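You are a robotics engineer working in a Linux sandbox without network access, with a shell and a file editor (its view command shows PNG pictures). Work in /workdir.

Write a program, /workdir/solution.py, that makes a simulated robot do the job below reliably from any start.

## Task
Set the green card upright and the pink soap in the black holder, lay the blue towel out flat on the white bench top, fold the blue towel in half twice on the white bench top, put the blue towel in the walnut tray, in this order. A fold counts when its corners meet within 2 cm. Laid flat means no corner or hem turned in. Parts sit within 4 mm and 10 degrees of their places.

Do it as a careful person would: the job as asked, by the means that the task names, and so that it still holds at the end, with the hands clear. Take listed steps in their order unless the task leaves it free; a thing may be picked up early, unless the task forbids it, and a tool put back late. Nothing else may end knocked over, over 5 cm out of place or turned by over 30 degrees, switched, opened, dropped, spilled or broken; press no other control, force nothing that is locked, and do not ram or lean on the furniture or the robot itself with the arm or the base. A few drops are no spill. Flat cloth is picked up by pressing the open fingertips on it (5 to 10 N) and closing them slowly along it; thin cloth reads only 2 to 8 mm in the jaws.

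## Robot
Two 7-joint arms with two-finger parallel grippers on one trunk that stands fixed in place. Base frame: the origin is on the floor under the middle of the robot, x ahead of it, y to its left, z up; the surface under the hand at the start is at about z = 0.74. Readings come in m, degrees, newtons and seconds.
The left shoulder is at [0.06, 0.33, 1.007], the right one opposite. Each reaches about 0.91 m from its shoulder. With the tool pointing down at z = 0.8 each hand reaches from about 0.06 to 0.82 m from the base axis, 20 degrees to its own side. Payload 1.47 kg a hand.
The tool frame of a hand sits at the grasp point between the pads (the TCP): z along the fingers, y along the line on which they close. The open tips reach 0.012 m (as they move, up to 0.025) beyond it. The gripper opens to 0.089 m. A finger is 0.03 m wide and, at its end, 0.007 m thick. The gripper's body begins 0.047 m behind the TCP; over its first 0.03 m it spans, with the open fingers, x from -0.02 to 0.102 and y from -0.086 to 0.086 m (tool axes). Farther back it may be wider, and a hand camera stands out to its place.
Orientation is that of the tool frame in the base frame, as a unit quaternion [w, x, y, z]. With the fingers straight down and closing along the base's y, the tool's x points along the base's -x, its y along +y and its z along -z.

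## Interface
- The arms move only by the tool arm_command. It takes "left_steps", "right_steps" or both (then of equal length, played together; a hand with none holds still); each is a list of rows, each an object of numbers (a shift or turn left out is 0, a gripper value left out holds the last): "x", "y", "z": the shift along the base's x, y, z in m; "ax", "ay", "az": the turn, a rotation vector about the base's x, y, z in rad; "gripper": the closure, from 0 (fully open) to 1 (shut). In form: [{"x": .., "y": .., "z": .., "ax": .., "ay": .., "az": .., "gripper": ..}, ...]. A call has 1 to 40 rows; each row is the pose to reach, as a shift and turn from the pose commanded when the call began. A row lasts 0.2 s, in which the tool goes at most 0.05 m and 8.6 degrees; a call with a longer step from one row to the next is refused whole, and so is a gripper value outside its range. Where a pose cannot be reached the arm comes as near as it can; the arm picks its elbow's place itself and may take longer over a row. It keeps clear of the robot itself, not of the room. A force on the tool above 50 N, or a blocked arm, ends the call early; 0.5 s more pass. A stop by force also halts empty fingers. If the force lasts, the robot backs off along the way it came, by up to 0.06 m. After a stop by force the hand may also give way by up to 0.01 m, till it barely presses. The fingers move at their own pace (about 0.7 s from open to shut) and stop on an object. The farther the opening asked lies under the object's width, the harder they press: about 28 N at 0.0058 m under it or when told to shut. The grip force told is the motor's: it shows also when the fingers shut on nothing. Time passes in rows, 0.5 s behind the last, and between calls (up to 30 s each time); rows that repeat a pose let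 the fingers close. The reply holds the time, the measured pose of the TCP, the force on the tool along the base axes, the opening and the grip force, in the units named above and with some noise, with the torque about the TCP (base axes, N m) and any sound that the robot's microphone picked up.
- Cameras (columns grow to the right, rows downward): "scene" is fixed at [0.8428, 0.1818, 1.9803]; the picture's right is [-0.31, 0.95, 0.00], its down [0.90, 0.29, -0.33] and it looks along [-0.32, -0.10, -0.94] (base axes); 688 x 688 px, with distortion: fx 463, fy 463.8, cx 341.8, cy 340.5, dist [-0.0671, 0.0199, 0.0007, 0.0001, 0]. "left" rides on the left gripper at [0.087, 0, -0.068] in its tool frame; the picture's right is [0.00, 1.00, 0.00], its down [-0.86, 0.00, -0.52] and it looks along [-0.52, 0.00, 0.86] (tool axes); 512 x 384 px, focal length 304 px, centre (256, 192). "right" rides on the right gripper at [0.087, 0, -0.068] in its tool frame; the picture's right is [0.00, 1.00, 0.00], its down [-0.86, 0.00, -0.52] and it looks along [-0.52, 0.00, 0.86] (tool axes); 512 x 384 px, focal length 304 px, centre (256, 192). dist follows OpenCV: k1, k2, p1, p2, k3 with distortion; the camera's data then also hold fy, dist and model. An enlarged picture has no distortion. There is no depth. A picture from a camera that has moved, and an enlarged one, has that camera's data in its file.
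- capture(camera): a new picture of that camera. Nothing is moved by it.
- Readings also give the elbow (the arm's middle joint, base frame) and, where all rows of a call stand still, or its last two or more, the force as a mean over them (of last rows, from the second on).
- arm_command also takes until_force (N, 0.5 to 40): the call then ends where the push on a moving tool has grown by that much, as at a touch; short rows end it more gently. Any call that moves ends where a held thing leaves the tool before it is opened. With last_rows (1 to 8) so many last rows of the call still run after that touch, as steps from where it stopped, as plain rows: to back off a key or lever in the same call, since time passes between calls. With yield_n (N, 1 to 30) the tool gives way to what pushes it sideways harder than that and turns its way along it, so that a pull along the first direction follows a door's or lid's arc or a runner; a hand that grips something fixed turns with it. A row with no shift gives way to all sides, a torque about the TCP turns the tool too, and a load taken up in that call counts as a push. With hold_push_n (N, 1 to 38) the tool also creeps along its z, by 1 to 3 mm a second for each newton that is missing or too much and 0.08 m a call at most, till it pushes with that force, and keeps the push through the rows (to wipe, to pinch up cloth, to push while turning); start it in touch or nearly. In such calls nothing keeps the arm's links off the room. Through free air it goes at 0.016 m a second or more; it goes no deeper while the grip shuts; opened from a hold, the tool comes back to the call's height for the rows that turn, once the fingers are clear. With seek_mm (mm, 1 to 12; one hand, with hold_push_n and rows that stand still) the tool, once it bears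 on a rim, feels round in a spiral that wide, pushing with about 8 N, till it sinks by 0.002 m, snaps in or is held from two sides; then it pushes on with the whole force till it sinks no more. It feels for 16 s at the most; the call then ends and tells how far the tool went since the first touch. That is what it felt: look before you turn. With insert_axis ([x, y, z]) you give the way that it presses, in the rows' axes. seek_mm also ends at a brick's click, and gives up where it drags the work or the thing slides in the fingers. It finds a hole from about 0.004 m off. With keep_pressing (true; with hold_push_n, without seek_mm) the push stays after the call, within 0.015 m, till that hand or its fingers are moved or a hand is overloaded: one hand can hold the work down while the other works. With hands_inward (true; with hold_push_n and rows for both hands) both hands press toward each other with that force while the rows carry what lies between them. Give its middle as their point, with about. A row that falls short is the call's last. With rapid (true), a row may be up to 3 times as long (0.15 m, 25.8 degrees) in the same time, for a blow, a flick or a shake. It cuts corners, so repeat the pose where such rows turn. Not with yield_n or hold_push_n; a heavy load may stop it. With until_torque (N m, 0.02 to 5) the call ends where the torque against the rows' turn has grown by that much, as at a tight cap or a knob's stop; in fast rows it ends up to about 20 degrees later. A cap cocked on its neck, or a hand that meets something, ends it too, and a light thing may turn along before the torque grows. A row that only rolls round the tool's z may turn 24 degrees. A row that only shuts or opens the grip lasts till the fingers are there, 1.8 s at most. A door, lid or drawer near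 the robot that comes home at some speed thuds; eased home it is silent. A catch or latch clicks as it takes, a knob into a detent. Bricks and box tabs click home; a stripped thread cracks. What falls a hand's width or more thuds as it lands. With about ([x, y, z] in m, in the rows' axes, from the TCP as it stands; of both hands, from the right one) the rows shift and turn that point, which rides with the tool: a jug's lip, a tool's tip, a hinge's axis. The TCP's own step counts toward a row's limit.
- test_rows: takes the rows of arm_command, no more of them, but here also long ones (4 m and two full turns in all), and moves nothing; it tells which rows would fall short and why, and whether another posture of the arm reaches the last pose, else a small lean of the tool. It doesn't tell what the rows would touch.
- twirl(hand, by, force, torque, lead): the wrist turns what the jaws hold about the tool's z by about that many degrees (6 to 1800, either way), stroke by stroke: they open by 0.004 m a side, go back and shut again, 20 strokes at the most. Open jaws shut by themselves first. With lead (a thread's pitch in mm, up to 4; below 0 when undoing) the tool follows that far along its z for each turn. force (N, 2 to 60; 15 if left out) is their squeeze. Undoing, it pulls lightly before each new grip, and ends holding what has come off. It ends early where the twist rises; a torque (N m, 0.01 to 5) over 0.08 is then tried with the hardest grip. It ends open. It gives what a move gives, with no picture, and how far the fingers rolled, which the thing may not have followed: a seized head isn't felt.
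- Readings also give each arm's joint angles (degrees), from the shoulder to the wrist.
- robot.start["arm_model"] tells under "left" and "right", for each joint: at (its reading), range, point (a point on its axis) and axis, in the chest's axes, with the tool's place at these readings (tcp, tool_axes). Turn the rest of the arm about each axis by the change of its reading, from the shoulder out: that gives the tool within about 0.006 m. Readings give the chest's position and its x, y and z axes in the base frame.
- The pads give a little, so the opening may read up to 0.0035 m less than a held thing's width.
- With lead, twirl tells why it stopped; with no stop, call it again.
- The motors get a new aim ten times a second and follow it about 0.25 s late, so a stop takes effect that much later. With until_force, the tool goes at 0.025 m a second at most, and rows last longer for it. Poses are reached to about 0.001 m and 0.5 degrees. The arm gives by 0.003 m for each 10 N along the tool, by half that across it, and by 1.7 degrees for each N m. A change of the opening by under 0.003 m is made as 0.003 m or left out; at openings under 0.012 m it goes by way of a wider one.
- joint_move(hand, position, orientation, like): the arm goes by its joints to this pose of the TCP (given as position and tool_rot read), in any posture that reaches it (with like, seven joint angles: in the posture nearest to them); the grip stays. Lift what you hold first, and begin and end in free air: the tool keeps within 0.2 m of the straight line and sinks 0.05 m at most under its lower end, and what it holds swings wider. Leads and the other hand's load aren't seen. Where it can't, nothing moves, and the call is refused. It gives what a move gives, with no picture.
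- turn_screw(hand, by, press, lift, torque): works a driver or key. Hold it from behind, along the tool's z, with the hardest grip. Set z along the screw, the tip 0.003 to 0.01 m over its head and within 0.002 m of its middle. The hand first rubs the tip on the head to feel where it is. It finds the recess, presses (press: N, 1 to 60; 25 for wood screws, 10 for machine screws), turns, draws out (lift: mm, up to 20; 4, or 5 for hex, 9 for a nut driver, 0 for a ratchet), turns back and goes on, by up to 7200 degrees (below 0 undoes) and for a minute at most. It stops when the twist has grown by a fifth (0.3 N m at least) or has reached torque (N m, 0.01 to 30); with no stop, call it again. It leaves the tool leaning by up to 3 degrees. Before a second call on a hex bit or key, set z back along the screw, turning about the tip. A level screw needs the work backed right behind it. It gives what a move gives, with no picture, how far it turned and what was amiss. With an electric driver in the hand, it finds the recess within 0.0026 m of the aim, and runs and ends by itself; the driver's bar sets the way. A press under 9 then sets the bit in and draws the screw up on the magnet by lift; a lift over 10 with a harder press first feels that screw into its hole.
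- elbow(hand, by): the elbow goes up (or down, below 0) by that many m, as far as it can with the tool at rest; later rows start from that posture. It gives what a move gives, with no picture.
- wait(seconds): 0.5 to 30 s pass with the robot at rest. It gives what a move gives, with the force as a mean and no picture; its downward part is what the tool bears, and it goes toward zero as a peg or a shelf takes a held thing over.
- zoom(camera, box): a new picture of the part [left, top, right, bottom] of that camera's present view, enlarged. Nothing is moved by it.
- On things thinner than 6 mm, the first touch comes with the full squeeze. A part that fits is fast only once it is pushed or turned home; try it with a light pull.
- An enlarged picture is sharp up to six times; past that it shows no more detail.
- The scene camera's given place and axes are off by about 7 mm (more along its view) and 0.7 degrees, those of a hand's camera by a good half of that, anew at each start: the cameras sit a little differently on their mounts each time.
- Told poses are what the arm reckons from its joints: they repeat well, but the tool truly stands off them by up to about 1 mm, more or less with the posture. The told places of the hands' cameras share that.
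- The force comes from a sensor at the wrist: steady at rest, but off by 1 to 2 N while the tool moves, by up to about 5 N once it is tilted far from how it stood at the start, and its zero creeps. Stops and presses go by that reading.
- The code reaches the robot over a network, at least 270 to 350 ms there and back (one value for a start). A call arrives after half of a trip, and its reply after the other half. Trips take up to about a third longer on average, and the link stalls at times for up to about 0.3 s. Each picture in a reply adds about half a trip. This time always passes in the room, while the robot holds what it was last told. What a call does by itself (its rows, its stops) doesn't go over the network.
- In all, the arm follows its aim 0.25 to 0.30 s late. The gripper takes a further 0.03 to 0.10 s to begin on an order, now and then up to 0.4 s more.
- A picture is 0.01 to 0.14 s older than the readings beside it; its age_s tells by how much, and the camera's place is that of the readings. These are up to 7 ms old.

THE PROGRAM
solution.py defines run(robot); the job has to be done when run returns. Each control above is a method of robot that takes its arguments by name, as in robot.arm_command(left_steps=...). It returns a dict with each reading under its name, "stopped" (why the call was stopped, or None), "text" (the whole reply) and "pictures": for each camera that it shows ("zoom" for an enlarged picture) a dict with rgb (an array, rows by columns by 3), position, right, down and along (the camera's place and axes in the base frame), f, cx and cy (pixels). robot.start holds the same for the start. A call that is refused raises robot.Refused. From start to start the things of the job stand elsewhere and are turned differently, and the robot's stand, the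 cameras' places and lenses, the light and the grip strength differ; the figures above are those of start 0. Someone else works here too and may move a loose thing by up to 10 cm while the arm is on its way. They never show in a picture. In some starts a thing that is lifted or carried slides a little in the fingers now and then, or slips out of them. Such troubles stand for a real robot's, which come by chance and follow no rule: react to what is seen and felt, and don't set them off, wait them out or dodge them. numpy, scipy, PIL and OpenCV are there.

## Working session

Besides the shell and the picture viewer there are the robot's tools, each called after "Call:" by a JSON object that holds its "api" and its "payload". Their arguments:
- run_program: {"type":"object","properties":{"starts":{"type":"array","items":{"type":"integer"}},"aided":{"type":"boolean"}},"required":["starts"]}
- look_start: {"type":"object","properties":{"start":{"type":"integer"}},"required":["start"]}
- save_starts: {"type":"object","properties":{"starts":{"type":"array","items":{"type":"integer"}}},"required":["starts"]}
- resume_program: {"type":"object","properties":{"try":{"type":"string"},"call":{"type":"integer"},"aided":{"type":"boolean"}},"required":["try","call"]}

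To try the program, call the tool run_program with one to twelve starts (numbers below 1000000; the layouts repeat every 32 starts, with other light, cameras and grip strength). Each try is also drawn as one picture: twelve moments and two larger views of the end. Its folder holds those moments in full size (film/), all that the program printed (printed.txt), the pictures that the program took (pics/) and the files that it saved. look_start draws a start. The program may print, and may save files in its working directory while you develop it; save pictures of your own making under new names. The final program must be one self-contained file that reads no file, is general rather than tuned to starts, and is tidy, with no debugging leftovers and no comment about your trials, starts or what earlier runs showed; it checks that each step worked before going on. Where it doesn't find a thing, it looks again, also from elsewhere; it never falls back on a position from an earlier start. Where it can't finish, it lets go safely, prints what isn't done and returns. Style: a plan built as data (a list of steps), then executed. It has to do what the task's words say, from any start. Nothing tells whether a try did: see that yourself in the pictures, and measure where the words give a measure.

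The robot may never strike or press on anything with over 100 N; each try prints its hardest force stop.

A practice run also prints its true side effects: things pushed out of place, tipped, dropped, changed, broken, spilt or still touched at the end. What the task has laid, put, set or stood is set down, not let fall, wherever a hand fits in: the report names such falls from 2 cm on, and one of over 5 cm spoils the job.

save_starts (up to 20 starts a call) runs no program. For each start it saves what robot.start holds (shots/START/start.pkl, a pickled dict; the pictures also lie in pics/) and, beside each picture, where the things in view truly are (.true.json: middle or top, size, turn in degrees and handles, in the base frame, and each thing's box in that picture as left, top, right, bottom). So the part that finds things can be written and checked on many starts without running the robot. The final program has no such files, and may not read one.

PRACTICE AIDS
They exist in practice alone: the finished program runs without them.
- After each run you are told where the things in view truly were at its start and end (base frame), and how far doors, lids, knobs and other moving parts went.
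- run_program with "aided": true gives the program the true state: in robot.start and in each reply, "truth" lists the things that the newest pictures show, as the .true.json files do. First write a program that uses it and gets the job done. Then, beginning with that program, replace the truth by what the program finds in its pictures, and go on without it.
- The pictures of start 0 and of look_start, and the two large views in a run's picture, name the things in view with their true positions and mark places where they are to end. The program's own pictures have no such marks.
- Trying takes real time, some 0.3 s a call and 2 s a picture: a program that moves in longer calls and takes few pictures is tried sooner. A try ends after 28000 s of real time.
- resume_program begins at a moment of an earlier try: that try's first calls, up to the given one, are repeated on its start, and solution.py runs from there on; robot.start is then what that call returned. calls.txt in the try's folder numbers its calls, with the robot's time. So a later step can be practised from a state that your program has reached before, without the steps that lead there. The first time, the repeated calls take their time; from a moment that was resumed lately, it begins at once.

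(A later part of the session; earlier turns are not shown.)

```bash
cd /workdir; cat src/a_base.py src/b_rig.py
```

```text
import math
from copy import copy
from functools import cached_property
from itertools import cycle, product, takewhile

import cv2
import numpy as np
from scipy import ndimage, optimize
from scipy.spatial import KDTree, distance_matrix
from scipy.spatial.transform import Rotation

HANDS = ("left", "right")
UP = np.array([0.0, 0.0, 1.0])
MAX_OPENING = 0.089
TIPS = 0.025
TOP = 0.74


# ---------------------------------------------------------------- geometry

def other(hand):
    return HANDS[1 - HANDS.index(hand)]


def unit(v):
    v = np.asarray(v, float)
    return v / max(np.linalg.norm(v), 1e-12)


def wrap(angle, period=360.0):
    return (angle + period / 2) % period - period / 2


def direction(angle):
    return np.array([math.cos(math.radians(angle)), math.sin(math.radians(angle))])


def angle_of(v):
    return math.degrees(math.atan2(v[1], v[0]))


def across(v):
    return np.array([-v[1], v[0]])


def at_height(xy, z):
    return np.array([xy[0], xy[1], z], float)


def turn(vector):
    return cv2.Rodrigues(np.asarray(vector, float))[0]


def turn_vector(matrix):
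    return Rotation.from_matrix(matrix).as_rotvec()


def tool_axes(heading, lean=(0.0, 0.0)):
    """Fingers down with the camera side towards `heading`, then the tips swung along `lean` (degrees)."""
    x = at_height(direction(heading), 0.0)
    upright = np.column_stack([x, np.cross(-UP, x), -UP])
    return turn(np.radians([lean[1], -lean[0], 0.0])) @ upright


def tip_reach(opening):
    """How far the fingertips stand beyond the tool point."""
    return TIPS - 0.013 * (opening / MAX_OPENING) ** 2


def box_corners(box):
    return np.array(list(product(*np.transpose(box))))


class Frame:
    """A place with three axes."""

    def __init__(self, origin, axes):
        self.origin, self.axes = np.array(origin, float), np.array(axes, float)

    @classmethod
    def level(cls, origin, yaw):
        return cls(origin, turn(UP * math.radians(yaw)))

    @property
    def yaw(self):
        return angle_of(self.axes[:, 0])

    @property
    def tilt(self):
        return math.degrees(math.acos(min(1.0, abs(self.axes[2, 2]))))

    def outward(self, points):
        return np.asarray(points, float) @ self.axes.T + self.origin

    def inward(self, points):
        return (np.asarray(points, float) - self.origin) @ self.axes

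    def inverse(self):
        return Frame(self.inward(np.zeros(3)), self.axes.T)

    def __matmul__(self, other):
        return Frame(self.outward(other.origin), self.axes @ other.axes)


class Chain:
    """Kinematics of one arm."""

    def __init__(self, model, chest, chest_axes):
        frame = np.array(chest_axes, float).T
        self.zero = np.radians(model["at"])
        self.limits = np.radians(model["range"])
        self.points = np.array(model["point"]) @ frame.T + chest
        self.axes = np.array([unit(frame @ a) for a in model["axis"]])
        self.tcp = frame @ model["tcp"] + chest
        self.tool = Rotation.from_matrix(frame @ np.array(model["tool_axes"]).T).as_matrix()
        self.shoulder = self.points[0]
        self.spin = np.sign(self.axes[0][2])

    def forward(self, q):
        rot, shift = np.eye(3), np.zeros(3)
        points, axes = np.empty((7, 3)), np.empty((7, 3))
        for i in range(7):
            points[i], axes[i] = rot @ self.points[i] + shift, rot @ self.axes[i]
            step = turn(axes[i] * (q[i] - self.zero[i]))
            rot, shift = step @ rot, step @ (shift - points[i]) + points[i]
        return rot @ self.tcp + shift, rot @ self.tool, points, axes

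    def azimuth(self, position):
        return angle_of(np.asarray(position)[:2] - self.shoulder[:2])

    def overreach(self, tips, leans):
        """By how much the arm is too short for fingertips at a place, with each of these leans of the fingers."""
        leans = np.radians(leans)
        size = np.linalg.norm(leans, axis=-1, keepdims=True)
        offset = tips - self.shoulder
        along = np.concatenate([leans * np.sinc(size / np.pi), -np.cos(size)], -1) @ offset
        return np.maximum(np.hypot(along - 0.272, np.sqrt(offset @ offset - along ** 2) - 0.076) - 0.625, 0.0)

    def solve(self, position, axes, seed=None):
        """Elbow-up joint angles for a pose, or None."""
        if seed is None:
            azimuth = self.azimuth(position)
            roll = self.spin * wrap(azimuth - angle_of(axes[:, 0]))
            seed = np.radians([self.spin * azimuth, 20.0, 0.0, 100.0, 0.0, 80.0, roll])
        q = np.array(seed, float)
        for _ in range(40):
            tcp, tool, points, joint_axes = self.forward(q)
            error = np.r_[position - tcp, 0.3 * cv2.Rodrigues(axes @ tool.T)[0].ravel(), -0.02 * q[2]]
            if np.linalg.norm(error[:6]) < 3e-4 and abs(q[2]) < 0.02:
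                return q
            jacobian = np.vstack([np.cross(joint_axes, tcp - points).T, 0.3 * joint_axes.T, 0.02 * np.eye(7)[2]])
            step = np.linalg.solve(jacobian.T @ jacobian + 1e-5 * np.eye(7), jacobian.T @ error)
            q = np.clip(q + step * min(1.0, 0.4 / np.abs(step).max()), self.limits[:, 0] + 0.05, self.limits[:, 1] - 0.05)
            q[3] = max(q[3], math.radians(32.0))
        return None


# ---------------------------------------------------------------- the robot

class Trouble(Exception):
    """A step did not go as planned."""


class Pose:
    """A hand's place: where its shut fingertips are, the heading of its camera side, the fingers' lean, the opening."""

    BALLS = np.array([(0.0, 0.0, 0.0, 0.03), (0.0, -0.03, -0.05, 0.03), (0.0, 0.03, -0.05, 0.03), (0.085, 0.0, -0.07, 0.03),
                      (0.0, 0.0, -0.1, 0.05), (0.0, 0.0, -0.17, 0.055), (0.0, 0.0, -0.24, 0.06)])

    def __init__(self, position, heading, lean=(0.0, 0.0), opening=None):
        self.position = np.array(position, float)
        self.heading = float(heading)
        self.lean = np.array(lean, float)
        self.opening = opening

    @classmethod
    def of(cls, tool):
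        fingers = tool.axes[:, 2]
        lean = unit(fingers[:2]) * math.degrees(math.atan2(np.linalg.norm(fingers[:2]), -fingers[2]))
        upright = turn(np.radians([-lean[1], lean[0], 0.0])) @ tool.axes
        return cls(tool.origin + TIPS * fingers, angle_of(upright[:, 0]), lean)

    @cached_property
    def axes(self):
        return tool_axes(self.heading, self.lean)

    @property
    def tcp(self):
        return self.position - TIPS * self.axes[:, 2]

    @property
    def tool(self):
        return Frame(self.tcp, self.axes)

    def but(self, shift=(0.0, 0.0, 0.0), z=None, **changes):
        fields = dict(position=self.position, heading=self.heading, lean=self.lean, opening=None)
        fields.update(changes)
        pose = Pose(**fields)
        pose.position += shift
        if z is not None:
            pose.position[2] = z
        return pose

    def clearance(self, points, opening):
        """The least distance from the hand, with its camera, to these points."""
        if not len(points):
            return 1.0
        local, half = self.tool.inward(points), opening / 2
        local[:, 1] = np.abs(local[:, 1])
        parts = np.array([[(-0.016, 0.0, -0.03), (0.016, half + 0.012, tip_reach(opening))],
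                          [(-0.02, 0.0, -0.2), (0.02, half + 0.042, -0.022)],
                          [(-0.04, 0.0, -0.2), (0.105, 0.045, -0.047)]])
        outside = np.maximum(parts[:, :1] - local, local - parts[:, 1:])
        return float((np.linalg.norm(np.maximum(outside, 0), axis=2) + np.minimum(outside.max(2), 0)).min())


class Rig:
    """The robot's calls, with its newest readings."""

    def __init__(self, robot):
        self.robot = robot
        self.state = dict(robot.start)
        chest = np.array(self.state["chest position"], float)
        self.chain = {h: Chain(robot.start["arm_model"][h], chest, self.state["chest axes"]) for h in HANDS}

    def call(self, control, **arguments):
        reply = getattr(self.robot, control)(**arguments)
        self.state.update(reply)
        return reply

    def tool(self, hand):
        w, x, y, z = self.state[hand + "_tool_rot"]
        return Frame(self.state[hand + "_position"], Rotation.from_quat([x, y, z, w]).as_matrix())

    def pose(self, hand):
        return Pose.of(self.tool(hand))

    def position(self, hand):
        return self.pose(hand).position

    def opening(self, hand):
        return self.state[hand + "_opening"]

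    def force(self, hand):
        return np.array(self.state[hand + "_ft_force"], float)

    def joints(self, hand):
        return np.array(self.state[hand + "_joint angles"], float)

    def solids(self, hand):
        """Sets of points whose hulls hold the arm's links, the hand and its camera."""
        joints, tool = self.chain[hand].forward(np.radians(self.joints(hand)))[2], self.tool(hand)
        ball = 0.068 * np.array([unit(way) for way in product((-1, 0, 1), repeat=3)])
        line = [joints[0], joints[3], joints[4], joints[5], joints[6], tool.outward(UP * -0.14)]
        links = [np.vstack([a + ball, b + ball]) for a, b in zip(line, line[1:])]
        parts = [[(-0.02, -0.03, -0.05), (0.02, 0.03, TIPS)], [(-0.04, -0.065, -0.14), (0.04, 0.065, -0.03)],
                 [(0.0, -0.025, -0.1), (0.115, 0.025, -0.045)]]
        return links + [tool.outward(box_corners(part)) for part in parts]

    def roll(self, hand, pose):
        """The wrist's turn away from its middle."""
        return wrap(pose.heading - self.chain[hand].azimuth(pose.position))

    def leaning(self, hand, pose, line=None):
        """The pose with the fingers swung outward, along `line` if given, as far as the arm needs to reach it."""
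        outward = unit((pose.position - self.chain[hand].shoulder)[:2])
        way = outward if line is None else line * np.copysign(1.0, line @ outward)
        leans = pose.lean + np.arange(0.0, 56.0)[:, None] * way
        return pose.but(lean=leans[np.argmin(self.chain[hand].overreach(pose.position, leans))], opening=pose.opening)

    def gap(self, poses, forearms=True):
        """The room between the arms, with these hands at these poses and any other where it is."""
        balls = []
        for hand, chain in self.chain.items():
            pose = poses.get(hand) or self.pose(hand)
            balls.append(np.column_stack([pose.tool.outward(Pose.BALLS[:, :3]), Pose.BALLS[:, 3]]))
            joints = chain.solve(pose.tcp, pose.axes) if forearms else None
            if joints is not None:
                elbow, wrist = chain.forward(joints)[2][[3, 5]]
                balls[-1] = np.vstack([balls[-1], np.insert(np.linspace(elbow, wrist, 8), 3, 0.06, axis=1)])
        return (distance_matrix(balls[0][:, :3], balls[1][:, :3]) - balls[0][:, 3:] - balls[1][:, 3]).min()

    def between(self, hand, a, b, share):
        """The pose part way from a to b, with the wrist turning the way that its range allows."""
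        chain = self.chain[hand]
        sweep = wrap(chain.azimuth(b.position) - chain.azimuth(a.position)) + self.roll(hand, b) - self.roll(hand, a)
        return Pose(a.position + share * (b.position - a.position), a.heading + share * sweep,
                    a.lean + share * (b.lean - a.lean), b.opening)

    def sample(self, paths, speed):
        """Poses one row apart along the hands' paths."""
        last = {h: self.pose(h) for h in paths}
        rows = {h: [] for h in paths}
        for leg in range(max(len(p) for p in paths.values())):
            goals = {h: p[min(leg, len(p) - 1)] for h, p in paths.items()}
            count = 1
            for h, goal in goals.items():
                half = self.between(h, last[h], goal, 0.5)
                spin = 2 * math.hypot(half.heading - last[h].heading, np.linalg.norm(half.lean - last[h].lean))
                shift = np.linalg.norm(goal.position - last[h].position) + TIPS * math.radians(spin) * 0.5
                count = max(count, math.ceil(shift / min(0.2 * speed, 0.045)), math.ceil(spin / 7.5))
            for h, goal in goals.items():
                rows[h] += [self.between(h, last[h], goal, (i + 1) / count) for i in range(count)]
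            last = goals
        return rows

    @staticmethod
    def row(pose, tool):
        values = np.r_[pose.tcp - tool.origin, turn_vector(pose.axes @ tool.axes.T)]
        row = dict(zip(("x", "y", "z", "ax", "ay", "az"), values.tolist()))
        if pose.opening is not None:
            row["gripper"] = float(np.clip(1.0 - pose.opening / MAX_OPENING, 0.0, 1.0))
        return row

    def miss(self, hand, pose):
        """How far the hand is from a pose, in rows."""
        tool = self.tool(hand)
        spin = np.degrees(np.linalg.norm(turn_vector(pose.axes @ tool.axes.T)))
        return max(np.linalg.norm(pose.tcp - tool.origin) / 0.05, spin / 8.6)

    def play(self, rows, **options):
        """Sends poses as rows, in as few calls as may be. Returns why the arms stopped, or None."""
        rows = {h: list(poses) for h, poses in rows.items()}
        while all(rows.values()):
            gap = max(self.miss(h, poses[0]) for h, poses in rows.items())
            if gap > 1.8:
                return "an arm fell short"
            steps = {}
            for h, poses in rows.items():
                if gap > 0.98:
                    poses.insert(0, self.between(h, self.pose(h), poses[0], 0.5))
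                tool = self.tool(h)
                near = takewhile(lambda p: np.linalg.norm(turn_vector(p.axes @ tool.axes.T)) < 2.8, poses[:40])
                steps[h] = [self.row(pose, tool) for pose in near]
            count = min(len(s) for s in steps.values())
            reply = self.call("arm_command", **{h + "_steps": s[:count] for h, s in steps.items()}, **options)
            if reply["stopped"]:
                return reply["stopped"]
            rows = {h: poses[count:] for h, poses in rows.items()}
        return None

    def move(self, paths, speed=0.235, **options):
        rows = self.sample(paths, speed)
        room = min(self.gap(dict(zip(rows, poses)), False) for poses in zip(*rows.values()))
        if room < min(0.005, self.gap({}, False) - 0.002):
            return "the hands would meet"
        return self.play(rows, **options)

    def go(self, paths, speed=0.235):
        """A move that has to arrive."""
        stopped = self.move(paths, speed)
        if stopped or any(self.miss(h, path[-1]) > 0.4 for h, path in paths.items()):
            raise Trouble(stopped or "an arm fell short")

    def route(self, hand, goal, height):
        """Up to a safe height, over, and down to the goal."""
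        start, goal = self.pose(hand), self.leaning(hand, goal)
        if np.linalg.norm((goal.position - start.position)[:2]) < 0.012 and abs(wrap(goal.heading - start.heading)) < 6:
            return [goal] * 3
        return [self.leaning(hand, start.but(z=max(height, start.position[2]))),
                self.leaning(hand, goal.but(z=max(height, goal.position[2]), opening=goal.opening)), goal]

    def travel(self, goals, height=TOP + 0.13):
        self.go({h: self.route(h, goal, height) for h, goal in goals.items()})

    def grip(self, openings):
        self.play({h: [self.pose(h).but(opening=opening)] for h, opening in openings.items()})

    def unwind(self, hand, pose):
        """Goes to a pose by the joints, ending with the elbow up."""
        joints = self.chain[hand].solve(pose.tcp, pose.axes)
        x, y, z, w = Rotation.from_matrix(pose.axes).as_quat().tolist()
        try:
            self.call("joint_move", hand=hand, position=pose.tcp.tolist(), orientation=[w, x, y, z],
                      like=np.degrees(joints).tolist())
        except self.robot.Refused:
            self.move({hand: [pose]})
```

```bash
cd /workdir; cat src/c_view.py src/d_shape.py
```

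```text
# ---------------------------------------------------------------- pictures

class View:
    """A picture with its camera."""

    def __init__(self, picture):
        self.rgb = np.ascontiguousarray(picture["rgb"])
        self.position = np.array(picture["position"], float)
        told = np.column_stack([picture["right"], picture["down"], picture["along"]])
        self.axes = Rotation.from_matrix(told).as_matrix()
        self.focal = np.array([picture["f"], picture.get("fy", picture["f"])], float)
        self.centre = np.array([picture["cx"], picture["cy"]], float) - 0.5
        self.dist = np.array(picture["dist"], float) if "dist" in picture else None
        self.size = np.array(self.rgb.shape[1::-1])
        self.clear = np.ones(self.rgb.shape[:2], np.uint8)
        self.cast = np.ones(3)

    def hide(self, points):
        """Marks the part of the picture that a convex solid covers."""
        hull = cv2.convexHull(np.round(np.clip(self.project(points), -1e4, 1e4)).astype(np.int32))
        cv2.fillConvexPoly(self.clear, hull, 0)

    @cached_property
    def colour(self):
        """The picture smoothed and freed of its colour cast."""
        return (cv2.GaussianBlur(self.rgb.astype(np.float32), (0, 0), 0.8) + 4.0) / self.cast.astype(np.float32)

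    @cached_property
    def red(self):
        return np.log(self.colour[..., 0] / self.colour[..., 1])

    @cached_property
    def blue(self):
        return np.log(self.colour[..., 2] / self.colour[..., 1])

    @cached_property
    def shade(self):
        """Brightness as a share of the brightness round about."""
        bright = self.colour.max(-1)
        step = max(1, round(0.006 * self.focal[0] * abs(self.axes[2, 2]) / (self.position[2] - TOP)))
        coarse = cv2.resize(bright, tuple((self.size // step).tolist()), interpolation=cv2.INTER_AREA)
        around = ndimage.gaussian_filter(ndimage.grey_closing(coarse, 25, mode="nearest"), 3, mode="nearest")
        return bright / cv2.resize(around, tuple(self.size.tolist()))

    def read(self, image, points):
        pixels = self.project(points)
        return ndimage.map_coordinates(image, [pixels[..., 1], pixels[..., 0]], output=np.float32, order=1)

    def project(self, points):
        local = (np.asarray(points, float) - self.position) @ self.axes
        flat = local[..., :2] / np.maximum(local[..., 2:], 1e-4)
        if self.dist is not None:
            k1, k2, p1, p2, k3 = self.dist
            x, y = flat[..., 0], flat[..., 1]
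            r2 = np.minimum(x * x + y * y, 1.5)
            radial = 1 + r2 * (k1 + r2 * (k2 + r2 * k3))
            flat = np.stack([x * radial + 2 * p1 * x * y + p2 * (r2 + 2 * x * x),
                             y * radial + p1 * (r2 + 2 * y * y) + 2 * p2 * x * y], -1)
        return flat * self.focal + self.centre

    def rays(self, pixels):
        flat = (np.asarray(pixels, float) - self.centre) / self.focal
        if self.dist is not None:
            flat = cv2.undistortPoints(flat.reshape(-1, 1, 2), np.eye(3), self.dist).reshape(flat.shape)
        return np.concatenate([flat, np.ones_like(flat[..., :1])], -1) @ self.axes.T

    def onto(self, pixels, z):
        """Where the rays of these pixels meet the level z."""
        rays = self.rays(pixels)
        return self.position + rays * ((z - self.position[2]) / rays[..., 2:])

    def inside(self, pixels, margin=0):
        return np.all((pixels >= margin) & (pixels <= self.size - 1 - margin), -1)


class Grid:
    """A level raster: columns run along x and rows along y."""

    def __init__(self, low, high, cell):
        self.low, self.cell = np.array(low, float), cell
        self.shape = tuple(np.ceil((np.array(high) - self.low) / cell).astype(int)[::-1])

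    def place(self, cells):
        return self.low + np.asarray(cells, float) * self.cell

    def index(self, xy):
        return (np.asarray(xy, float)[..., :2] - self.low) / self.cell

    def places(self, mask):
        return self.place(np.argwhere(mask)[:, ::-1])

    def read(self, image, xy, order=1, outside=0.0):
        cells = self.index(xy)
        return ndimage.map_coordinates(image, [np.atleast_1d(cells[..., 1]), np.atleast_1d(cells[..., 0])],
                                       output=np.float32, order=order, cval=outside)

    def from_above(self, view, z, image=None):
        """The picture laid onto the level z, and where it has pixels."""
        rows, columns = np.mgrid[:self.shape[0], :self.shape[1]]
        points = np.dstack([self.place(np.dstack([columns, rows])), np.full(self.shape, z)])
        pixels = view.project(points).astype(np.float32)
        laid = cv2.remap(view.rgb if image is None else image, pixels[..., 0], pixels[..., 1], cv2.INTER_LINEAR)
        return laid, view.inside(pixels)


class Bench:
    """The bench top's rectangle."""

    SIZE = np.array([0.69, 1.39])

    def __init__(self, view):
        grid = Grid((-0.1, -1.5), (1.4, 1.5), 0.005)
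        laid, seen = grid.from_above(view, TOP)
        light = laid.mean(-1) / np.percentile(laid[seen], 85)
        seen = ndimage.binary_erosion(seen, iterations=5)
        depth, length = np.round(self.SIZE / grid.cell).astype(int)
        rises = [np.clip(4 * ndimage.gaussian_filter(light, 1.6, order=order), -0.2, 0.2) * seen
                 for order in ((0, 1), (1, 0))]
        sides, ends = np.cumsum(rises[0], 0), np.cumsum(rises[1], 1)
        sides, ends = sides[length:] - sides[:-length], ends[:, depth:] - ends[:, :-depth]
        score = sides[:, :-depth] - 0.3 * sides[:, depth:] + ends[:-length] - ends[length:]
        self.low = grid.place(np.unravel_index(np.argmax(score), score.shape)[::-1])

    @property
    def high(self):
        return self.low + self.SIZE

    def margin(self, points):
        """How far inside the edge these points lie."""
        xy = np.asarray(points)[..., :2]
        return np.minimum(xy - self.low, self.high - xy).min(-1)


class Eyes:
    """The three cameras, with what has been learnt of their colour casts and mounts."""

    FINGERTIPS = np.array([[0.0124, -0.0506, 0.012], [0.0124, 0.0506, 0.012]])

    def __init__(self, rig, pictures):
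        self.rig = rig
        self.whole = {camera: View(picture) for camera, picture in pictures.items()}
        self.mount = {h: rig.tool(h).inverse() @ Frame(self.whole[h].position, self.whole[h].axes) for h in HANDS}
        self.cast = {camera: np.ones(3) for camera in pictures}
        self.offset = {camera: np.zeros(3) for camera in pictures}

    def correct(self, camera, view):
        view.cast = self.cast[camera]
        if camera == "scene":
            view.position = view.position + self.offset[camera]
            for solid in self.rig.solids("left") + self.rig.solids("right"):
                view.hide(solid)
            return view
        tool, opening = self.rig.tool(camera), self.rig.opening(camera)
        view.position = view.position + tool.axes @ self.offset[camera]
        for side in (-1, 1):
            inner, tip = side * (opening / 2 - 0.001), tip_reach(opening) + 0.001
            end = box_corners([(-0.017, inner, -0.035), (0.017, inner + side * 0.011, tip)])
            knuckle = box_corners([(-0.02, inner, -0.045), (0.02, inner + side * 0.035, -0.028)])
            view.hide(tool.outward(np.vstack([end, knuckle])))
        return view

    def look(self, camera, points=None):
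        """A new picture, enlarged to the part that holds these points."""
        if points is None:
            return self.correct(camera, View(self.rig.call("capture", camera=camera)["pictures"][camera]))
        whole = copy(self.whole[camera])
        if camera in HANDS:
            frame = self.rig.tool(camera) @ self.mount[camera]
            whole.position, whole.axes = frame.origin, frame.axes
        pixels = np.clip(whole.project(points), 0, whole.size)
        size = whole.size * np.clip(np.max(np.ptp(pixels, axis=0) / whole.size), 1 / 6, 1.0)
        low = np.clip((pixels.min(0) + pixels.max(0) - size) / 2, 0, whole.size - size)
        reply = self.rig.call("zoom", camera=camera, box=np.round(np.r_[low, low + size]).astype(int).tolist())
        return self.correct(camera, View(reply["pictures"]["zoom"]))

    def balance(self, camera, view, points):
        """Takes the colour seen at these points for white."""
        pixels = np.round(view.project(points)).astype(int)
        columns, rows = pixels[view.inside(pixels)].T
        white = np.median(view.rgb[rows, columns], axis=0) + 4.0
        self.cast[camera] = white / white[1]

    def gauge(self, hand, view):
        """Finds the camera's true place on the hand from the open fingertips, seen against the bare bench."""
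        tool, rays = self.rig.tool(hand), []
        for tip in self.FINGERTIPS:
            low = np.round(view.project(tool.outward(tip))).astype(int) - [45, 35]
            part = view.rgb[low[1]:low[1] + 70, low[0]:low[0] + 90].max(-1).astype(np.float32)
            part = cv2.resize(part, None, fx=4, fy=4, interpolation=cv2.INTER_LINEAR)
            labels = ndimage.label(part < (np.percentile(part, 2) + np.median(part)) / 2)[0]
            dark = labels == np.argmax(np.bincount(labels[-1, 60:-60], minlength=2)[1:]) + 1
            top = np.argmax(dark.sum(1) > 24)
            if not 8 < top < 260 or not 40 < dark[top + 7].sum() < 120:
                return False
            pixel = np.array([np.argwhere(dark[top + 2:top + 8])[:, 1].mean() + 0.5, top]) / 4 - 0.5 + low
            rays.append(unit(view.rays(pixel) @ tool.axes))
        normals = np.array([np.eye(3) - np.outer(ray, ray) for ray in rays])
        gaps = np.einsum("nij,nj->ni", normals, self.FINGERTIPS - tool.inward(view.position))
        offset = np.linalg.solve(normals.sum(0), gaps.sum(0))
        if np.linalg.norm(offset) > 0.025 or np.abs(normals @ offset - gaps).max() > 0.0015:
            return False
        self.offset[hand] = self.offset[hand] + offset
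        return True


# ---------------------------------------------------------------- rigid things

def pinkness(view):
    hue = np.clip(np.minimum(view.red / 0.3, (view.blue + 0.07) / 0.12), 0.0, 1.0) * (view.red < 0.7)
    return hue * np.clip(view.shade / 0.45, 0.0, 1.0) ** 2


def greenness(view):
    return np.clip(np.minimum(0.05 - view.red, -view.blue) / 0.28, 0.0, 1.0)


def blueness(view):
    return np.clip(np.minimum((view.blue - view.red) / 0.66, view.blue / 0.25), 0.0, 1.0)


def darkness(view):
    return np.clip(1.3 * (1.0 - view.shade), 0.0, None)


def brownness(view):
    return np.clip((view.red - view.blue) / 0.28, 0.0, 1.0)


def ray_hits(eye, points, box):
    spans = (box[:, None] - eye) / (points - eye + 1e-12)
    return spans.min(0).max(1) < spans.max(0).min(1)


class Shape:
    """A rigid thing as a set of boxes, with the colour that sets it off."""

    LEVEL = (0.05, 0.05, 1e-5, 1e-5, 1e-5, 1.0)
    REACHES = (0.016, 0.012, 0.008, 0.004, 0.003, 0.002, 0.002)

    def __init__(self, name, boxes, colour, rounding=0.0, period=180, enough=0.5):
        self.name, self.colour = name, colour
        self.rounding, self.period, self.enough = rounding, period, enough
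        self.boxes = np.array(boxes, float)
        self.bounds = np.array([self.boxes[:, 0].min(0), self.boxes[:, 1].max(0)])
        self.size = self.bounds[1] - self.bounds[0]
        self.edges = [self.box_edges(box + [[rounding], [-rounding]]) for box in self.boxes]

    def corners(self, frame, margin=0.0):
        return frame.outward(box_corners(self.bounds + [[-margin, -margin, 0.0], [margin, margin, 0.0]]))

    def points(self, frame):
        return frame.outward(np.vstack([edges[0] for edges in self.edges]))

    def box_edges(self, box):
        """Points along a box's edges, each with the normals of the two faces that meet there."""
        rows = []
        for axis, i, j in product(range(3), (0, 1), (0, 1)):
            first, second = (axis + 1) % 3, (axis + 2) % 3
            count = max(3, int(40 * (box[1, axis] - box[0, axis]) / self.size.max()))
            for along in np.linspace(box[0, axis], box[1, axis], count + 2)[1:-1]:
                row = np.zeros((3, 3))
                row[0, [axis, first, second]] = along, box[i, first], box[j, second]
                row[1, first], row[2, second] = 2 * i - 1, 2 * j - 1
                rows.append(row)
        return np.array(rows).transpose(1, 0, 2)

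    def outline(self, view, frame):
        """Points of the outline as the camera sees it, and their outward normals, in the thing's own axes."""
        eye = frame.inward(view.position)
        found = []
        for index, (points, first, second) in enumerate(self.edges):
            a, b = np.sum((points - eye) * first, 1), np.sum((points - eye) * second, 1)
            normals = first * np.abs(b)[:, None] + second * np.abs(a)[:, None]
            normals /= np.linalg.norm(normals, axis=1, keepdims=True) + 1e-12
            points = points + self.rounding * normals
            keep = a * b < 0
            for other in np.delete(self.boxes, index, 0):
                keep &= ~ray_hits(eye, points + 0.0005 * normals, other)
            found.append(np.hstack([points, normals])[keep])
        return np.hsplit(np.vstack(found), 2)

    def fit(self, view, frame, image, freedom=LEVEL):
        """Draws the outline onto the picture's edges. Returns the frame and the share of the outline that lies on them."""
        pixel = np.linalg.norm(frame.origin - view.position) / view.focal[0]
        moved, share = np.zeros(6), 0.0
        for reach in self.REACHES:
            points, normals = self.outline(view, frame)
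            count = max(4, int(2 * reach / pixel))
            offsets = np.arange(-count - 2, count + 3) * pixel / 2
            lines = frame.outward(points[:, None] + offsets[:, None] * normals[:, None])
            profile, seen = view.read(image, lines), view.read(view.clear, lines) > 0.99
            fall = (profile[:, :-4] - profile[:, 4:]) * (seen[:, :-4] & seen[:, 4:])
            offsets, rows = offsets[2:-2], np.arange(len(points))
            best = offsets[np.argmax(fall * (1 - 0.4 * np.abs(offsets) / offsets[-1]), 1)]
            peak = np.maximum(fall, 0) ** 2 * (np.abs(offsets - best[:, None]) < 1.6 * pixel) + 1e-12
            gaps = peak @ offsets / peak.sum(1)
            strength = np.clip((fall[rows, np.searchsorted(offsets, best)] - 0.06) / 0.12, 0.0, 1.0)
            if strength.sum() < 8:
                return frame, 0.0
            slopes = np.hstack([normals, np.cross(points, normals)])
            step, stiffness = np.zeros(6), (0.001 / np.array(freedom)) ** 2
            for scale in (reach, reach / 3, max(reach / 6, pixel)):
                weights = strength / (1 + ((gaps - slopes @ step) / scale) ** 2)
                step = np.linalg.solve(slopes.T * weights @ slopes + np.diag(stiffness),
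                                       slopes.T @ (weights * gaps) - stiffness * moved)
            frame, moved = frame @ Frame(step[:3], turn(step[3:])), moved + step
            on_edge = strength * (np.abs(gaps - slopes @ step) < max(0.001, 1.2 * pixel))
            share = on_edge.sum() / max(seen[:, count + 2].sum(), 0.35 * len(points))
        return frame, share

    def likeness(self, view, frame, colour):
        """How well the picture's colours suit the thing in that place, up to 1."""
        points = frame.outward(np.random.default_rng(0).uniform(*self.bounds, (200, 3)))
        seen = view.read(view.clear, points) > 0.99
        return min(1.0, view.read(colour, points)[seen].sum() / max(seen.sum(), 60) / 0.4)

    def guesses(self, view, colour, z, bench):
        """Frames on the picture's patches that have about this thing's colour and size."""
        labels = cv2.connectedComponents(cv2.dilate(((colour > 0.5) * view.clear).astype(np.uint8), None))[1]
        for label, part in enumerate(ndimage.find_objects(labels), 1):
            pixels = np.argwhere(labels[part] == label)[:, ::-1] + [part[1].start, part[0].start]
            if len(pixels) < 30:
                continue
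            places = view.onto(pixels, z + self.bounds[:, 2].mean())[:, :2]
            places = places[(bench.margin(places) > 0.008) & (view.rays(pixels)[:, 2] < 0)]
            if len(places) < 30:
                continue
            middle, sides, angle = cv2.minAreaRect(places.astype(np.float32))
            if 0.5 < max(sides) / self.size.max() < 1.9:
                yield from (Frame.level(at_height(middle, z), angle + yaw) for yaw in (0, 90))

    def find(self, view, z, bench, last=None):
        """The thing's frame where it shows in the picture, standing on the level z, or None."""
        colour = self.colour(view)
        guesses = [Frame.level(at_height(last.origin, z), last.yaw)] if last else []
        best, best_share = None, self.enough
        for guess in guesses + list(self.guesses(view, colour, z, bench)):
            frame, share = self.fit(view, guess, colour)
            share *= self.likeness(view, frame, colour)
            if share > best_share and bench.margin(frame.origin) > 0.02:
                best, best_share = frame, share
        return best


class Hollow(Shape):
    """The floor of a hollow, as far as its rim lets it show."""

    REACHES = (0.009, 0.006, 0.003, 0.002)

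    def outline(self, view, frame):
        eye, found = frame.inward(view.position), []
        for axis, side in product((0, 1), (0, 1)):
            normal = (2 * side - 1) * np.eye(3)[axis]
            line = np.linspace(*self.bounds, 24)[3:-3]
            line[:, axis] = self.bounds[side, axis]
            line[:, 2] = self.bounds[int((eye - line[0]) @ normal > 0), 2]
            found += [np.r_[point, normal] for point in line]
        return np.hsplit(np.array(found), 2)


class Holder(Shape):
    """A dark plate with a slot between two bars, and a pale recess with a rim."""

    SLOT = np.array([0.0, 0.0322, 0.016])
    RECESS = np.array([0.0, -0.018, 0.016])
    FLOOR = Hollow("recess", [RECESS + [(-0.0286, -0.0186, 0.0), (0.0286, 0.0186, 0.006)]], None)
    REACHES = (0.008, 0.006, 0.004, 0.003, 0.002, 0.002)

    def find(self, view, z, bench, last=None):
        frame = super().find(view, z, bench, last)
        if not frame or view.read(pinkness(view), frame.outward([self.RECESS]))[0] > 0.3:
            return frame
        closer, share = self.FLOOR.fit(view, frame, view.shade, self.LEVEL[:5] + (0.01,))
        return closer if share > 0.7 else frame

    def pattern(self, xy):
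        """1 where the holder is dark from above, 0 in the recess and around it."""
        plate, recess = np.abs(xy) < self.size[:2] / 2, np.abs(xy - self.RECESS[:2]) < [0.028, 0.018]
        return (plate.all(-1) & ~recess.all(-1)).astype(np.float32)

    def likeness(self, view, frame, colour):
        xy = np.array(list(product(np.arange(-0.064, 0.066, 0.004), np.arange(-0.058, 0.06, 0.004))))
        points = frame.outward(np.insert(xy, 2, 0.018, axis=1))
        seen = view.read(view.clear, points) > 0.99
        if seen.mean() < 0.3:
            return 0.0
        return min(1.0, np.corrcoef(self.pattern(xy[seen]), view.read(colour, points[seen]))[0, 1] / 0.75) ** 3

    def guesses(self, view, colour, z, bench):
        grid = Grid(bench.low - 0.05, bench.high + 0.05, 0.003)
        laid, seen = grid.from_above(view, z + 0.018, np.where(view.clear, colour, np.float32(0.5)))
        laid = np.where(seen & (bench.margin(grid.places(seen | True)) > 0).reshape(grid.shape), laid, 0.2)
        square = np.dstack(np.meshgrid(*[np.arange(-23, 24) * grid.cell] * 2))
        peaks = []
        for yaw in range(0, 360, 10):
            template = self.pattern(square @ turn(UP * math.radians(yaw))[:2, :2])
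            match = cv2.matchTemplate(laid.astype(np.float32), template, cv2.TM_CCOEFF)
            match *= np.maximum(cv2.matchTemplate(laid.astype(np.float32), template, cv2.TM_CCOEFF_NORMED), 0)
            _, score, _, cell = cv2.minMaxLoc(match)
            peaks.append((score, yaw, cell))
        return [Frame.level(at_height(grid.place(np.add(cell, 23)), z), yaw) for _, yaw, cell in sorted(peaks)[-4:]]


HOLDER = Holder("black holder", [[(-0.052, -0.046, 0.0), (0.052, 0.046, 0.016)],
                                 [(-0.052, 0.0184, 0.0), (0.052, 0.046, 0.03)],
                                 [(-0.033, -0.041, 0.016), (0.033, 0.005, 0.022)]], darkness, period=360, enough=0.3)
CARD = Shape("green card", [[(-0.045, -0.001, 0.0), (0.045, 0.001, 0.07)]], greenness)
SLOTTED_CARD = Shape("green card", [[(-0.045, -0.001, 0.014), (0.045, 0.001, 0.07)]], greenness)
SUNK_SOAP = Shape("pink soap", [[(-0.0275, -0.0175, 0.002), (0.0275, 0.0175, 0.019)]], pinkness, rounding=0.003)
SOAP = Shape("pink soap", [[(-0.0275, -0.0175, 0.0), (0.0275, 0.0175, 0.019)]], pinkness, rounding=0.003)
TRAY = Shape("walnut tray", [[(-0.155, -0.1125, 0.0), (0.155, 0.1125, 0.024)]], brownness, enough=0.3)
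```

```bash
cd /workdir; cat src/e_outline.py src/f_station.py
```

```text
# ---------------------------------------------------------------- the towel's silhouette

LENGTH, WIDTH = 0.44, 0.295


class Corner:
    """A corner of a silhouette, with the straight edges that leave it."""

    def __init__(self, tip, edges, lengths=(0.1, 0.1), blunt=0.0):
        self.tip, self.edges = np.array(tip, float), np.array(edges, float)
        self.lengths, self.blunt, self.covered = np.array(lengths), blunt, 0.0
        self.inward = unit(self.edges.sum(0))
        self.angle = math.degrees(math.acos(np.clip(self.edges[0] @ self.edges[1], -1.0, 1.0)))

    def moved(self, shift):
        return Corner(self.tip + shift, self.edges)

    @property
    def doubt(self):
        """Near 0 for a free corner of the cloth itself; above 2 for what is more likely made by a fold."""
        return (((self.angle - 90) / 11) ** 2 + (max(self.blunt - 0.002, 0) / 0.002) ** 2
                + np.sum(np.maximum(0.045 - self.lengths, 0) / 0.012) + self.covered)


class Outline:
    """The silhouette of the blue cloth, seen from above."""

    STEP = 0.002

    def __init__(self, view, centre, half, z=TOP + 0.005):
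        self.grid = grid = Grid(np.asarray(centre)[:2] - half, np.asarray(centre)[:2] + half, max(0.001, half / 280))
        blue, seen = grid.from_above(view, z, blueness(view))
        self.seen = seen & (grid.from_above(view, z, view.clear)[0] > 0)
        self.light = np.log(grid.from_above(view, z, view.colour[..., 2])[0] + 1.0)
        labels, count = ndimage.label(ndimage.binary_opening((cv2.GaussianBlur(blue, (0, 0), 0.7) > 0.5) & seen))
        sizes = np.bincount(labels.ravel(), minlength=2)[1:]
        self.mask = ndimage.binary_fill_holes(labels == np.argmax(sizes) + 1)
        self.area = self.mask.sum() * grid.cell ** 2
        self.points = grid.places(self.mask)[::7]
        self.border = self.trace() if self.area > 4e-4 else np.zeros((0, 2))

    def trace(self):
        contour = max(cv2.findContours(self.mask.astype(np.uint8), cv2.RETR_EXTERNAL, cv2.CHAIN_APPROX_NONE)[0], key=len)
        line = self.grid.place(contour[::1 if cv2.contourArea(contour, True) > 0 else -1, 0])
        line = ndimage.gaussian_filter1d(line, 1.0, axis=0, mode="wrap")
        run = np.r_[0.0, np.cumsum(np.linalg.norm(np.diff(line, axis=0), axis=1))]
        return np.column_stack([np.interp(np.arange(0.0, run[-1], self.STEP), run, part) for part in line.T])

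    @cached_property
    def known(self):
        """Which points of the border are the cloth's edge, and not that of something in front."""
        clear = ndimage.binary_erosion(self.seen, iterations=4).astype(np.float32)
        return self.grid.read(clear, self.border, order=0) > 0.5

    def edge(self, index, sense):
        """The straight stretch of border that leaves a point: a point on it, its direction and its length."""
        order = (index + sense * np.arange(2, min(250, len(self.border) // 2))) % len(self.border)
        points, count = self.border[order], 5
        while count < len(points) and self.known[order[count]]:
            chord = points[count] - points[0]
            if np.abs((points[:count] - points[0]) @ across(unit(chord))).max() > 0.0008 + 0.03 * np.linalg.norm(chord):
                break
            count += 1
        near = points[:min(max(count - 2, 4), 22)]
        way = np.linalg.svd(near - near.mean(0))[2][0]
        return near.mean(0), way * np.sign(way @ (near[-1] - near[0])), (count + 1) * self.STEP

    def sheet(self, yaw):
        """The silhouette's four extreme corners, near left, near right, far right and far left as seen along `yaw`."""
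        way = direction(yaw + wrap(cv2.minAreaRect(self.border.astype(np.float32))[2] - yaw, 90))
        tips = [self.border[np.argmax(self.border @ (x * way + y * across(way)))] for x, y in ((-1, 1), (-1, -1), (1, -1), (1, 1))]
        return [Corner(tip, (unit(tips[i - 3] - tip), unit(tips[i - 1] - tip))) for i, tip in enumerate(tips)]

    @cached_property
    def corners(self):
        """The outward corners, the likeliest to be the cloth's own first."""
        if len(self.border) < 40:
            return []
        before, after = self.border - np.roll(self.border, 5, 0), np.roll(self.border, -5, 0) - self.border
        bend = np.degrees(np.arctan2(before[:, 0] * after[:, 1] - before[:, 1] * after[:, 0], np.sum(before * after, 1)))
        steep = ndimage.gaussian_gradient_magnitude(self.light, 0.0015 / self.grid.cell) * 0.001 / self.grid.cell
        inner = ndimage.binary_erosion(self.mask, iterations=round(0.006 / self.grid.cell))
        places, steep = self.grid.places(inner), steep[inner]
        found = []
        for index in np.flatnonzero((bend > 40) & (bend == ndimage.maximum_filter1d(bend, 11, mode="wrap"))):
            if not self.known[(index + np.arange(-5, 6)) % len(bend)].all():
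                continue
            (a, first, reach), (b, second, other_reach) = self.edge(index, 1), self.edge(index, -1)
            if abs(first @ second) > 0.87:
                continue
            tip = a + first * np.linalg.solve(np.column_stack([first, -second]), b - a)[0]
            corner = Corner(tip, (first, second), (reach, other_reach), np.linalg.norm(self.border - tip, axis=1).min())
            near = np.linalg.norm(places - tip, axis=1) < 0.048
            corner.covered = min(3.0, 30 * np.mean(steep[near] > 0.03)) if near.any() else 3.0
            found.append(corner)
        return sorted(found, key=lambda corner: corner.doubt)


# ---------------------------------------------------------------- the workplace

class Station:
    """The robot at the bench, with what it knows of the things there."""

    LEVELS = {HOLDER: TOP, CARD: TOP + 0.008, SOAP: TOP, TRAY: TOP}

    def __init__(self, robot):
        self.rig = Rig(robot)
        self.eyes = Eyes(self.rig, robot.start["pictures"])
        self.bench = Bench(self.eyes.whole["scene"])
        self.things, self.held, self.pinching, self.last_view = {}, {}, {}, None
        self.clutter = self.heap = np.zeros((0, 2))

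    def rest(self, hand, back=0.0):
        """A pose that leaves the view free and keeps off the walls."""
        side = 1 if hand == "left" else -1
        y = float(np.clip(0.52 * side, self.bench.low[1] - 0.1, self.bench.high[1] - 0.02))
        position = np.array([0.30 - back if abs(y) > 0.48 else 0.34 - back / 2, y, 1.0 + back])
        busy = hand in self.held or hand in self.pinching
        return Pose(position, self.rig.chain[hand].azimuth(position), opening=None if busy else 0.04)

    def park(self, hands=HANDS, back=0.0):
        goals = {h: self.rest(h, back) for h in hands if self.rig.miss(h, self.rest(h, back)) > 0.4}
        if goals:
            self.rig.move({h: self.rig.route(h, goal, TOP + 0.14)[::2] for h, goal in goals.items()})
        for hand, goal in goals.items():
            if self.rig.miss(hand, goal) > 0.4 or abs(self.rig.joints(hand)[2]) > 25 and goal.opening:
                self.rig.unwind(hand, goal)

    def prepare(self):
        """Parks the arms, looks the bench over and gauges the hand cameras."""
        for hand in HANDS:
            self.rig.unwind(hand, self.rest(hand))
        view = self.eyes.look("scene")
        self.bench = Bench(view)
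        self.eyes.balance("scene", view, self.level_points(self.bench.low, self.bench.high))
        self.survey()
        for hand in HANDS:
            self.gauge(hand)

    @staticmethod
    def level_points(low, high, count=30):
        return np.array([(x, y, TOP) for x, y in product(*np.linspace(low, high, count).T)])

    def survey(self):
        """Finds the things, the towel and whatever else stands on the bench, with the scene camera."""
        self.park()
        self.things, clutter, heap = {}, [], []
        for start in (0.0, 0.58):
            low = self.bench.low + [0.0, start]
            view = self.eyes.look("scene", self.level_points(low, low + [0.62, 0.81], 2))
            for shape, level in self.LEVELS.items():
                frame = shape.find(view, level, self.bench)
                if frame and (shape not in self.things or view.inside(view.project(shape.corners(frame))).all()):
                    self.things[shape] = frame
            grid = Grid(low, low + [0.69, 0.81], 0.006)
            cloth = grid.from_above(view, TOP + 0.01, blueness(view))[0] > 0.5
            cloth = ndimage.binary_opening(cloth, iterations=3)
            odd = np.maximum(darkness(view), np.hypot(view.red, view.blue) / 0.3).astype(np.float32)
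            odd = (grid.from_above(view, TOP + 0.02, odd)[0] > 0.5) & ~ndimage.binary_dilation(cloth, iterations=3)
            clutter.append(grid.places(ndimage.binary_opening(ndimage.binary_closing(odd))))
            heap.append(grid.places(cloth))
        self.clutter, self.heap = np.vstack(clutter), np.vstack(heap)
        self.clutter = self.clutter[self.bench.margin(self.clutter) > 0.03]
        for shape in set(self.things) - {CARD}:
            local = self.things[shape].inward(np.insert(self.clutter, 2, TOP, axis=1))[:, :2]
            self.clutter = self.clutter[np.any(np.abs(local) > shape.size[:2] / 2 + 0.022, axis=1)]

    def align(self, seen, measured):
        """Shifts the scene camera, and all that it told, so that it agrees with a hand camera."""
        shift = at_height(measured.origin - seen.origin, 0.0)
        if np.linalg.norm(self.eyes.offset["scene"] + shift) < 0.05:
            self.eyes.offset["scene"] = self.eyes.offset["scene"] + shift
            self.things = {shape: Frame(frame.origin + shift, frame.axes) for shape, frame in self.things.items()}
            self.bench.low, self.clutter, self.heap = (xy + shift[:2] for xy in (self.bench.low, self.clutter, self.heap))

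    def obstacles(self, but=()):
        """Points on everything hard that stands on the bench."""
        points = [shape.points(frame) for shape, frame in self.things.items() if shape not in but]
        return np.vstack(points + [np.insert(self.clutter, 2, TOP + z, axis=1) for z in (0.02, 0.07)])

    def free_spots(self, hand, room, but=()):
        """Places in easy reach with that much bare bench around them, the nearest to the hand first."""
        spots = self.level_points(self.bench.low, self.bench.high, 60)[:, :2]
        taken = np.vstack([self.obstacles(but)[:, :2], self.heap])
        space = np.minimum(KDTree(taken).query(spots)[0], self.bench.margin(spots))
        if TRAY in self.things:
            space[np.linalg.norm(spots - self.things[TRAY].origin[:2], axis=1) < 0.15] = 0.0
        reach = np.linalg.norm(spots - self.rig.chain[hand].shoulder[:2], axis=1)
        cost = 20 * np.maximum(room - space, 0) + 20 * np.maximum(np.abs(reach - 0.48) - 0.21, 0)
        return spots[np.argsort(cost + np.linalg.norm(spots - self.rig.position(hand)[:2], axis=1))]

    def gauge(self, hand):
        for attempt, spot in enumerate(self.free_spots(hand, 0.11)[:120:30]):
            heading = self.rig.chain[hand].azimuth(spot) + 40 * attempt
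            pose = Pose(at_height(spot + 0.02 * direction(heading), TOP + 0.035), heading, opening=MAX_OPENING)
            self.rig.travel({hand: self.rig.leaning(hand, pose)})
            view = self.eyes.look(hand)
            if self.eyes.gauge(hand, view):
                self.eyes.balance(hand, view, self.level_points(spot - 0.05, spot + 0.05))
                return self.park([hand])
        raise Trouble(f"the {hand} camera does not see its fingertips")

    def level(self, shape):
        """The height on which a thing stands."""
        seats = {CARD: Holder.SLOT, SOAP: Holder.RECESS}
        if shape in seats and shape in self.things and HOLDER in self.things:
            if np.all(np.abs(self.things[HOLDER].inward(self.things[shape].origin)[:2]) < HOLDER.size[:2] / 2):
                return TOP + seats[shape][2]
        return self.LEVELS[shape]

    def sight(self, hand, shape):
        """Looks for a thing with a hand's camera, first closely and then widely."""
        last = self.things.get(shape)
        for part in [shape.corners(last, 0.03), None] if last else [None]:
            view = self.last_view = self.eyes.look(hand, part)
            if hand in self.held:
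                load, grip = self.held[hand]
                view.hide(load.corners(self.rig.tool(hand) @ grip, 0.002))
            frame = shape.find(view, self.level(shape), self.bench, last)
            if frame:
                return frame
        return None

    def search(self, shape):
        """Looks for a thing again: with the arms further back, then from above with each hand."""
        others = dict(self.things)
        others.pop(shape, None)
        for back in (0.0, 0.1):
            self.park(back=back)
            for low in self.level_points(self.bench.low, self.bench.low + [0.2, 0.9], 2)[:, :2].tolist() + [None]:
                part = None if low is None else self.level_points(low, np.add(low, 0.5), 2)
                frame = shape.find(self.eyes.look("scene", part), self.LEVELS[shape], self.bench)
                if frame:
                    self.things = {**others, shape: frame}
                    return
        self.things = others
        for y in np.linspace(self.bench.high[1] - 0.25, self.bench.low[1] + 0.25, 5):
            hand = "left" if y > 0 else "right"
            self.park([other(hand)])
            pose = Pose((self.bench.low[0] + 0.1, y, 1.05), 180.0 if y > 0 else -180.0)
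            pose = pose.but(heading=self.rig.chain[hand].azimuth(pose.position) + 160 * np.sign(y))
            self.rig.move({hand: self.rig.route(hand, self.rig.leaning(hand, pose), 1.0)})
            frame = self.sight(hand, shape)
            if frame:
                self.things[shape] = frame
                return
        raise Trouble(f"the {shape.name} is not to be seen")

    def where(self, shape):
        if shape not in self.things:
            self.search(shape)
        return self.things[shape]

    def home_in(self, hand, shape, hover):
        """Hovers over a thing till the hand's camera finds it where it was expected."""
        for _ in range(6):
            expected = self.where(shape)
            self.park([other(hand)])
            self.rig.travel({hand: hover(expected)}, TOP + 0.15)
            frame = self.sight(hand, shape)
            if not frame:
                del self.things[shape]
                continue
            if not self.eyes.offset["scene"].any():
                self.align(expected, frame)
            self.things[shape] = frame
            swing = abs(wrap(frame.yaw - expected.yaw, shape.period))
            if np.linalg.norm(frame.origin - expected.origin) < 0.008 and swing < 4:
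                return frame
        raise Trouble(f"the {shape.name} does not stay in view")
```

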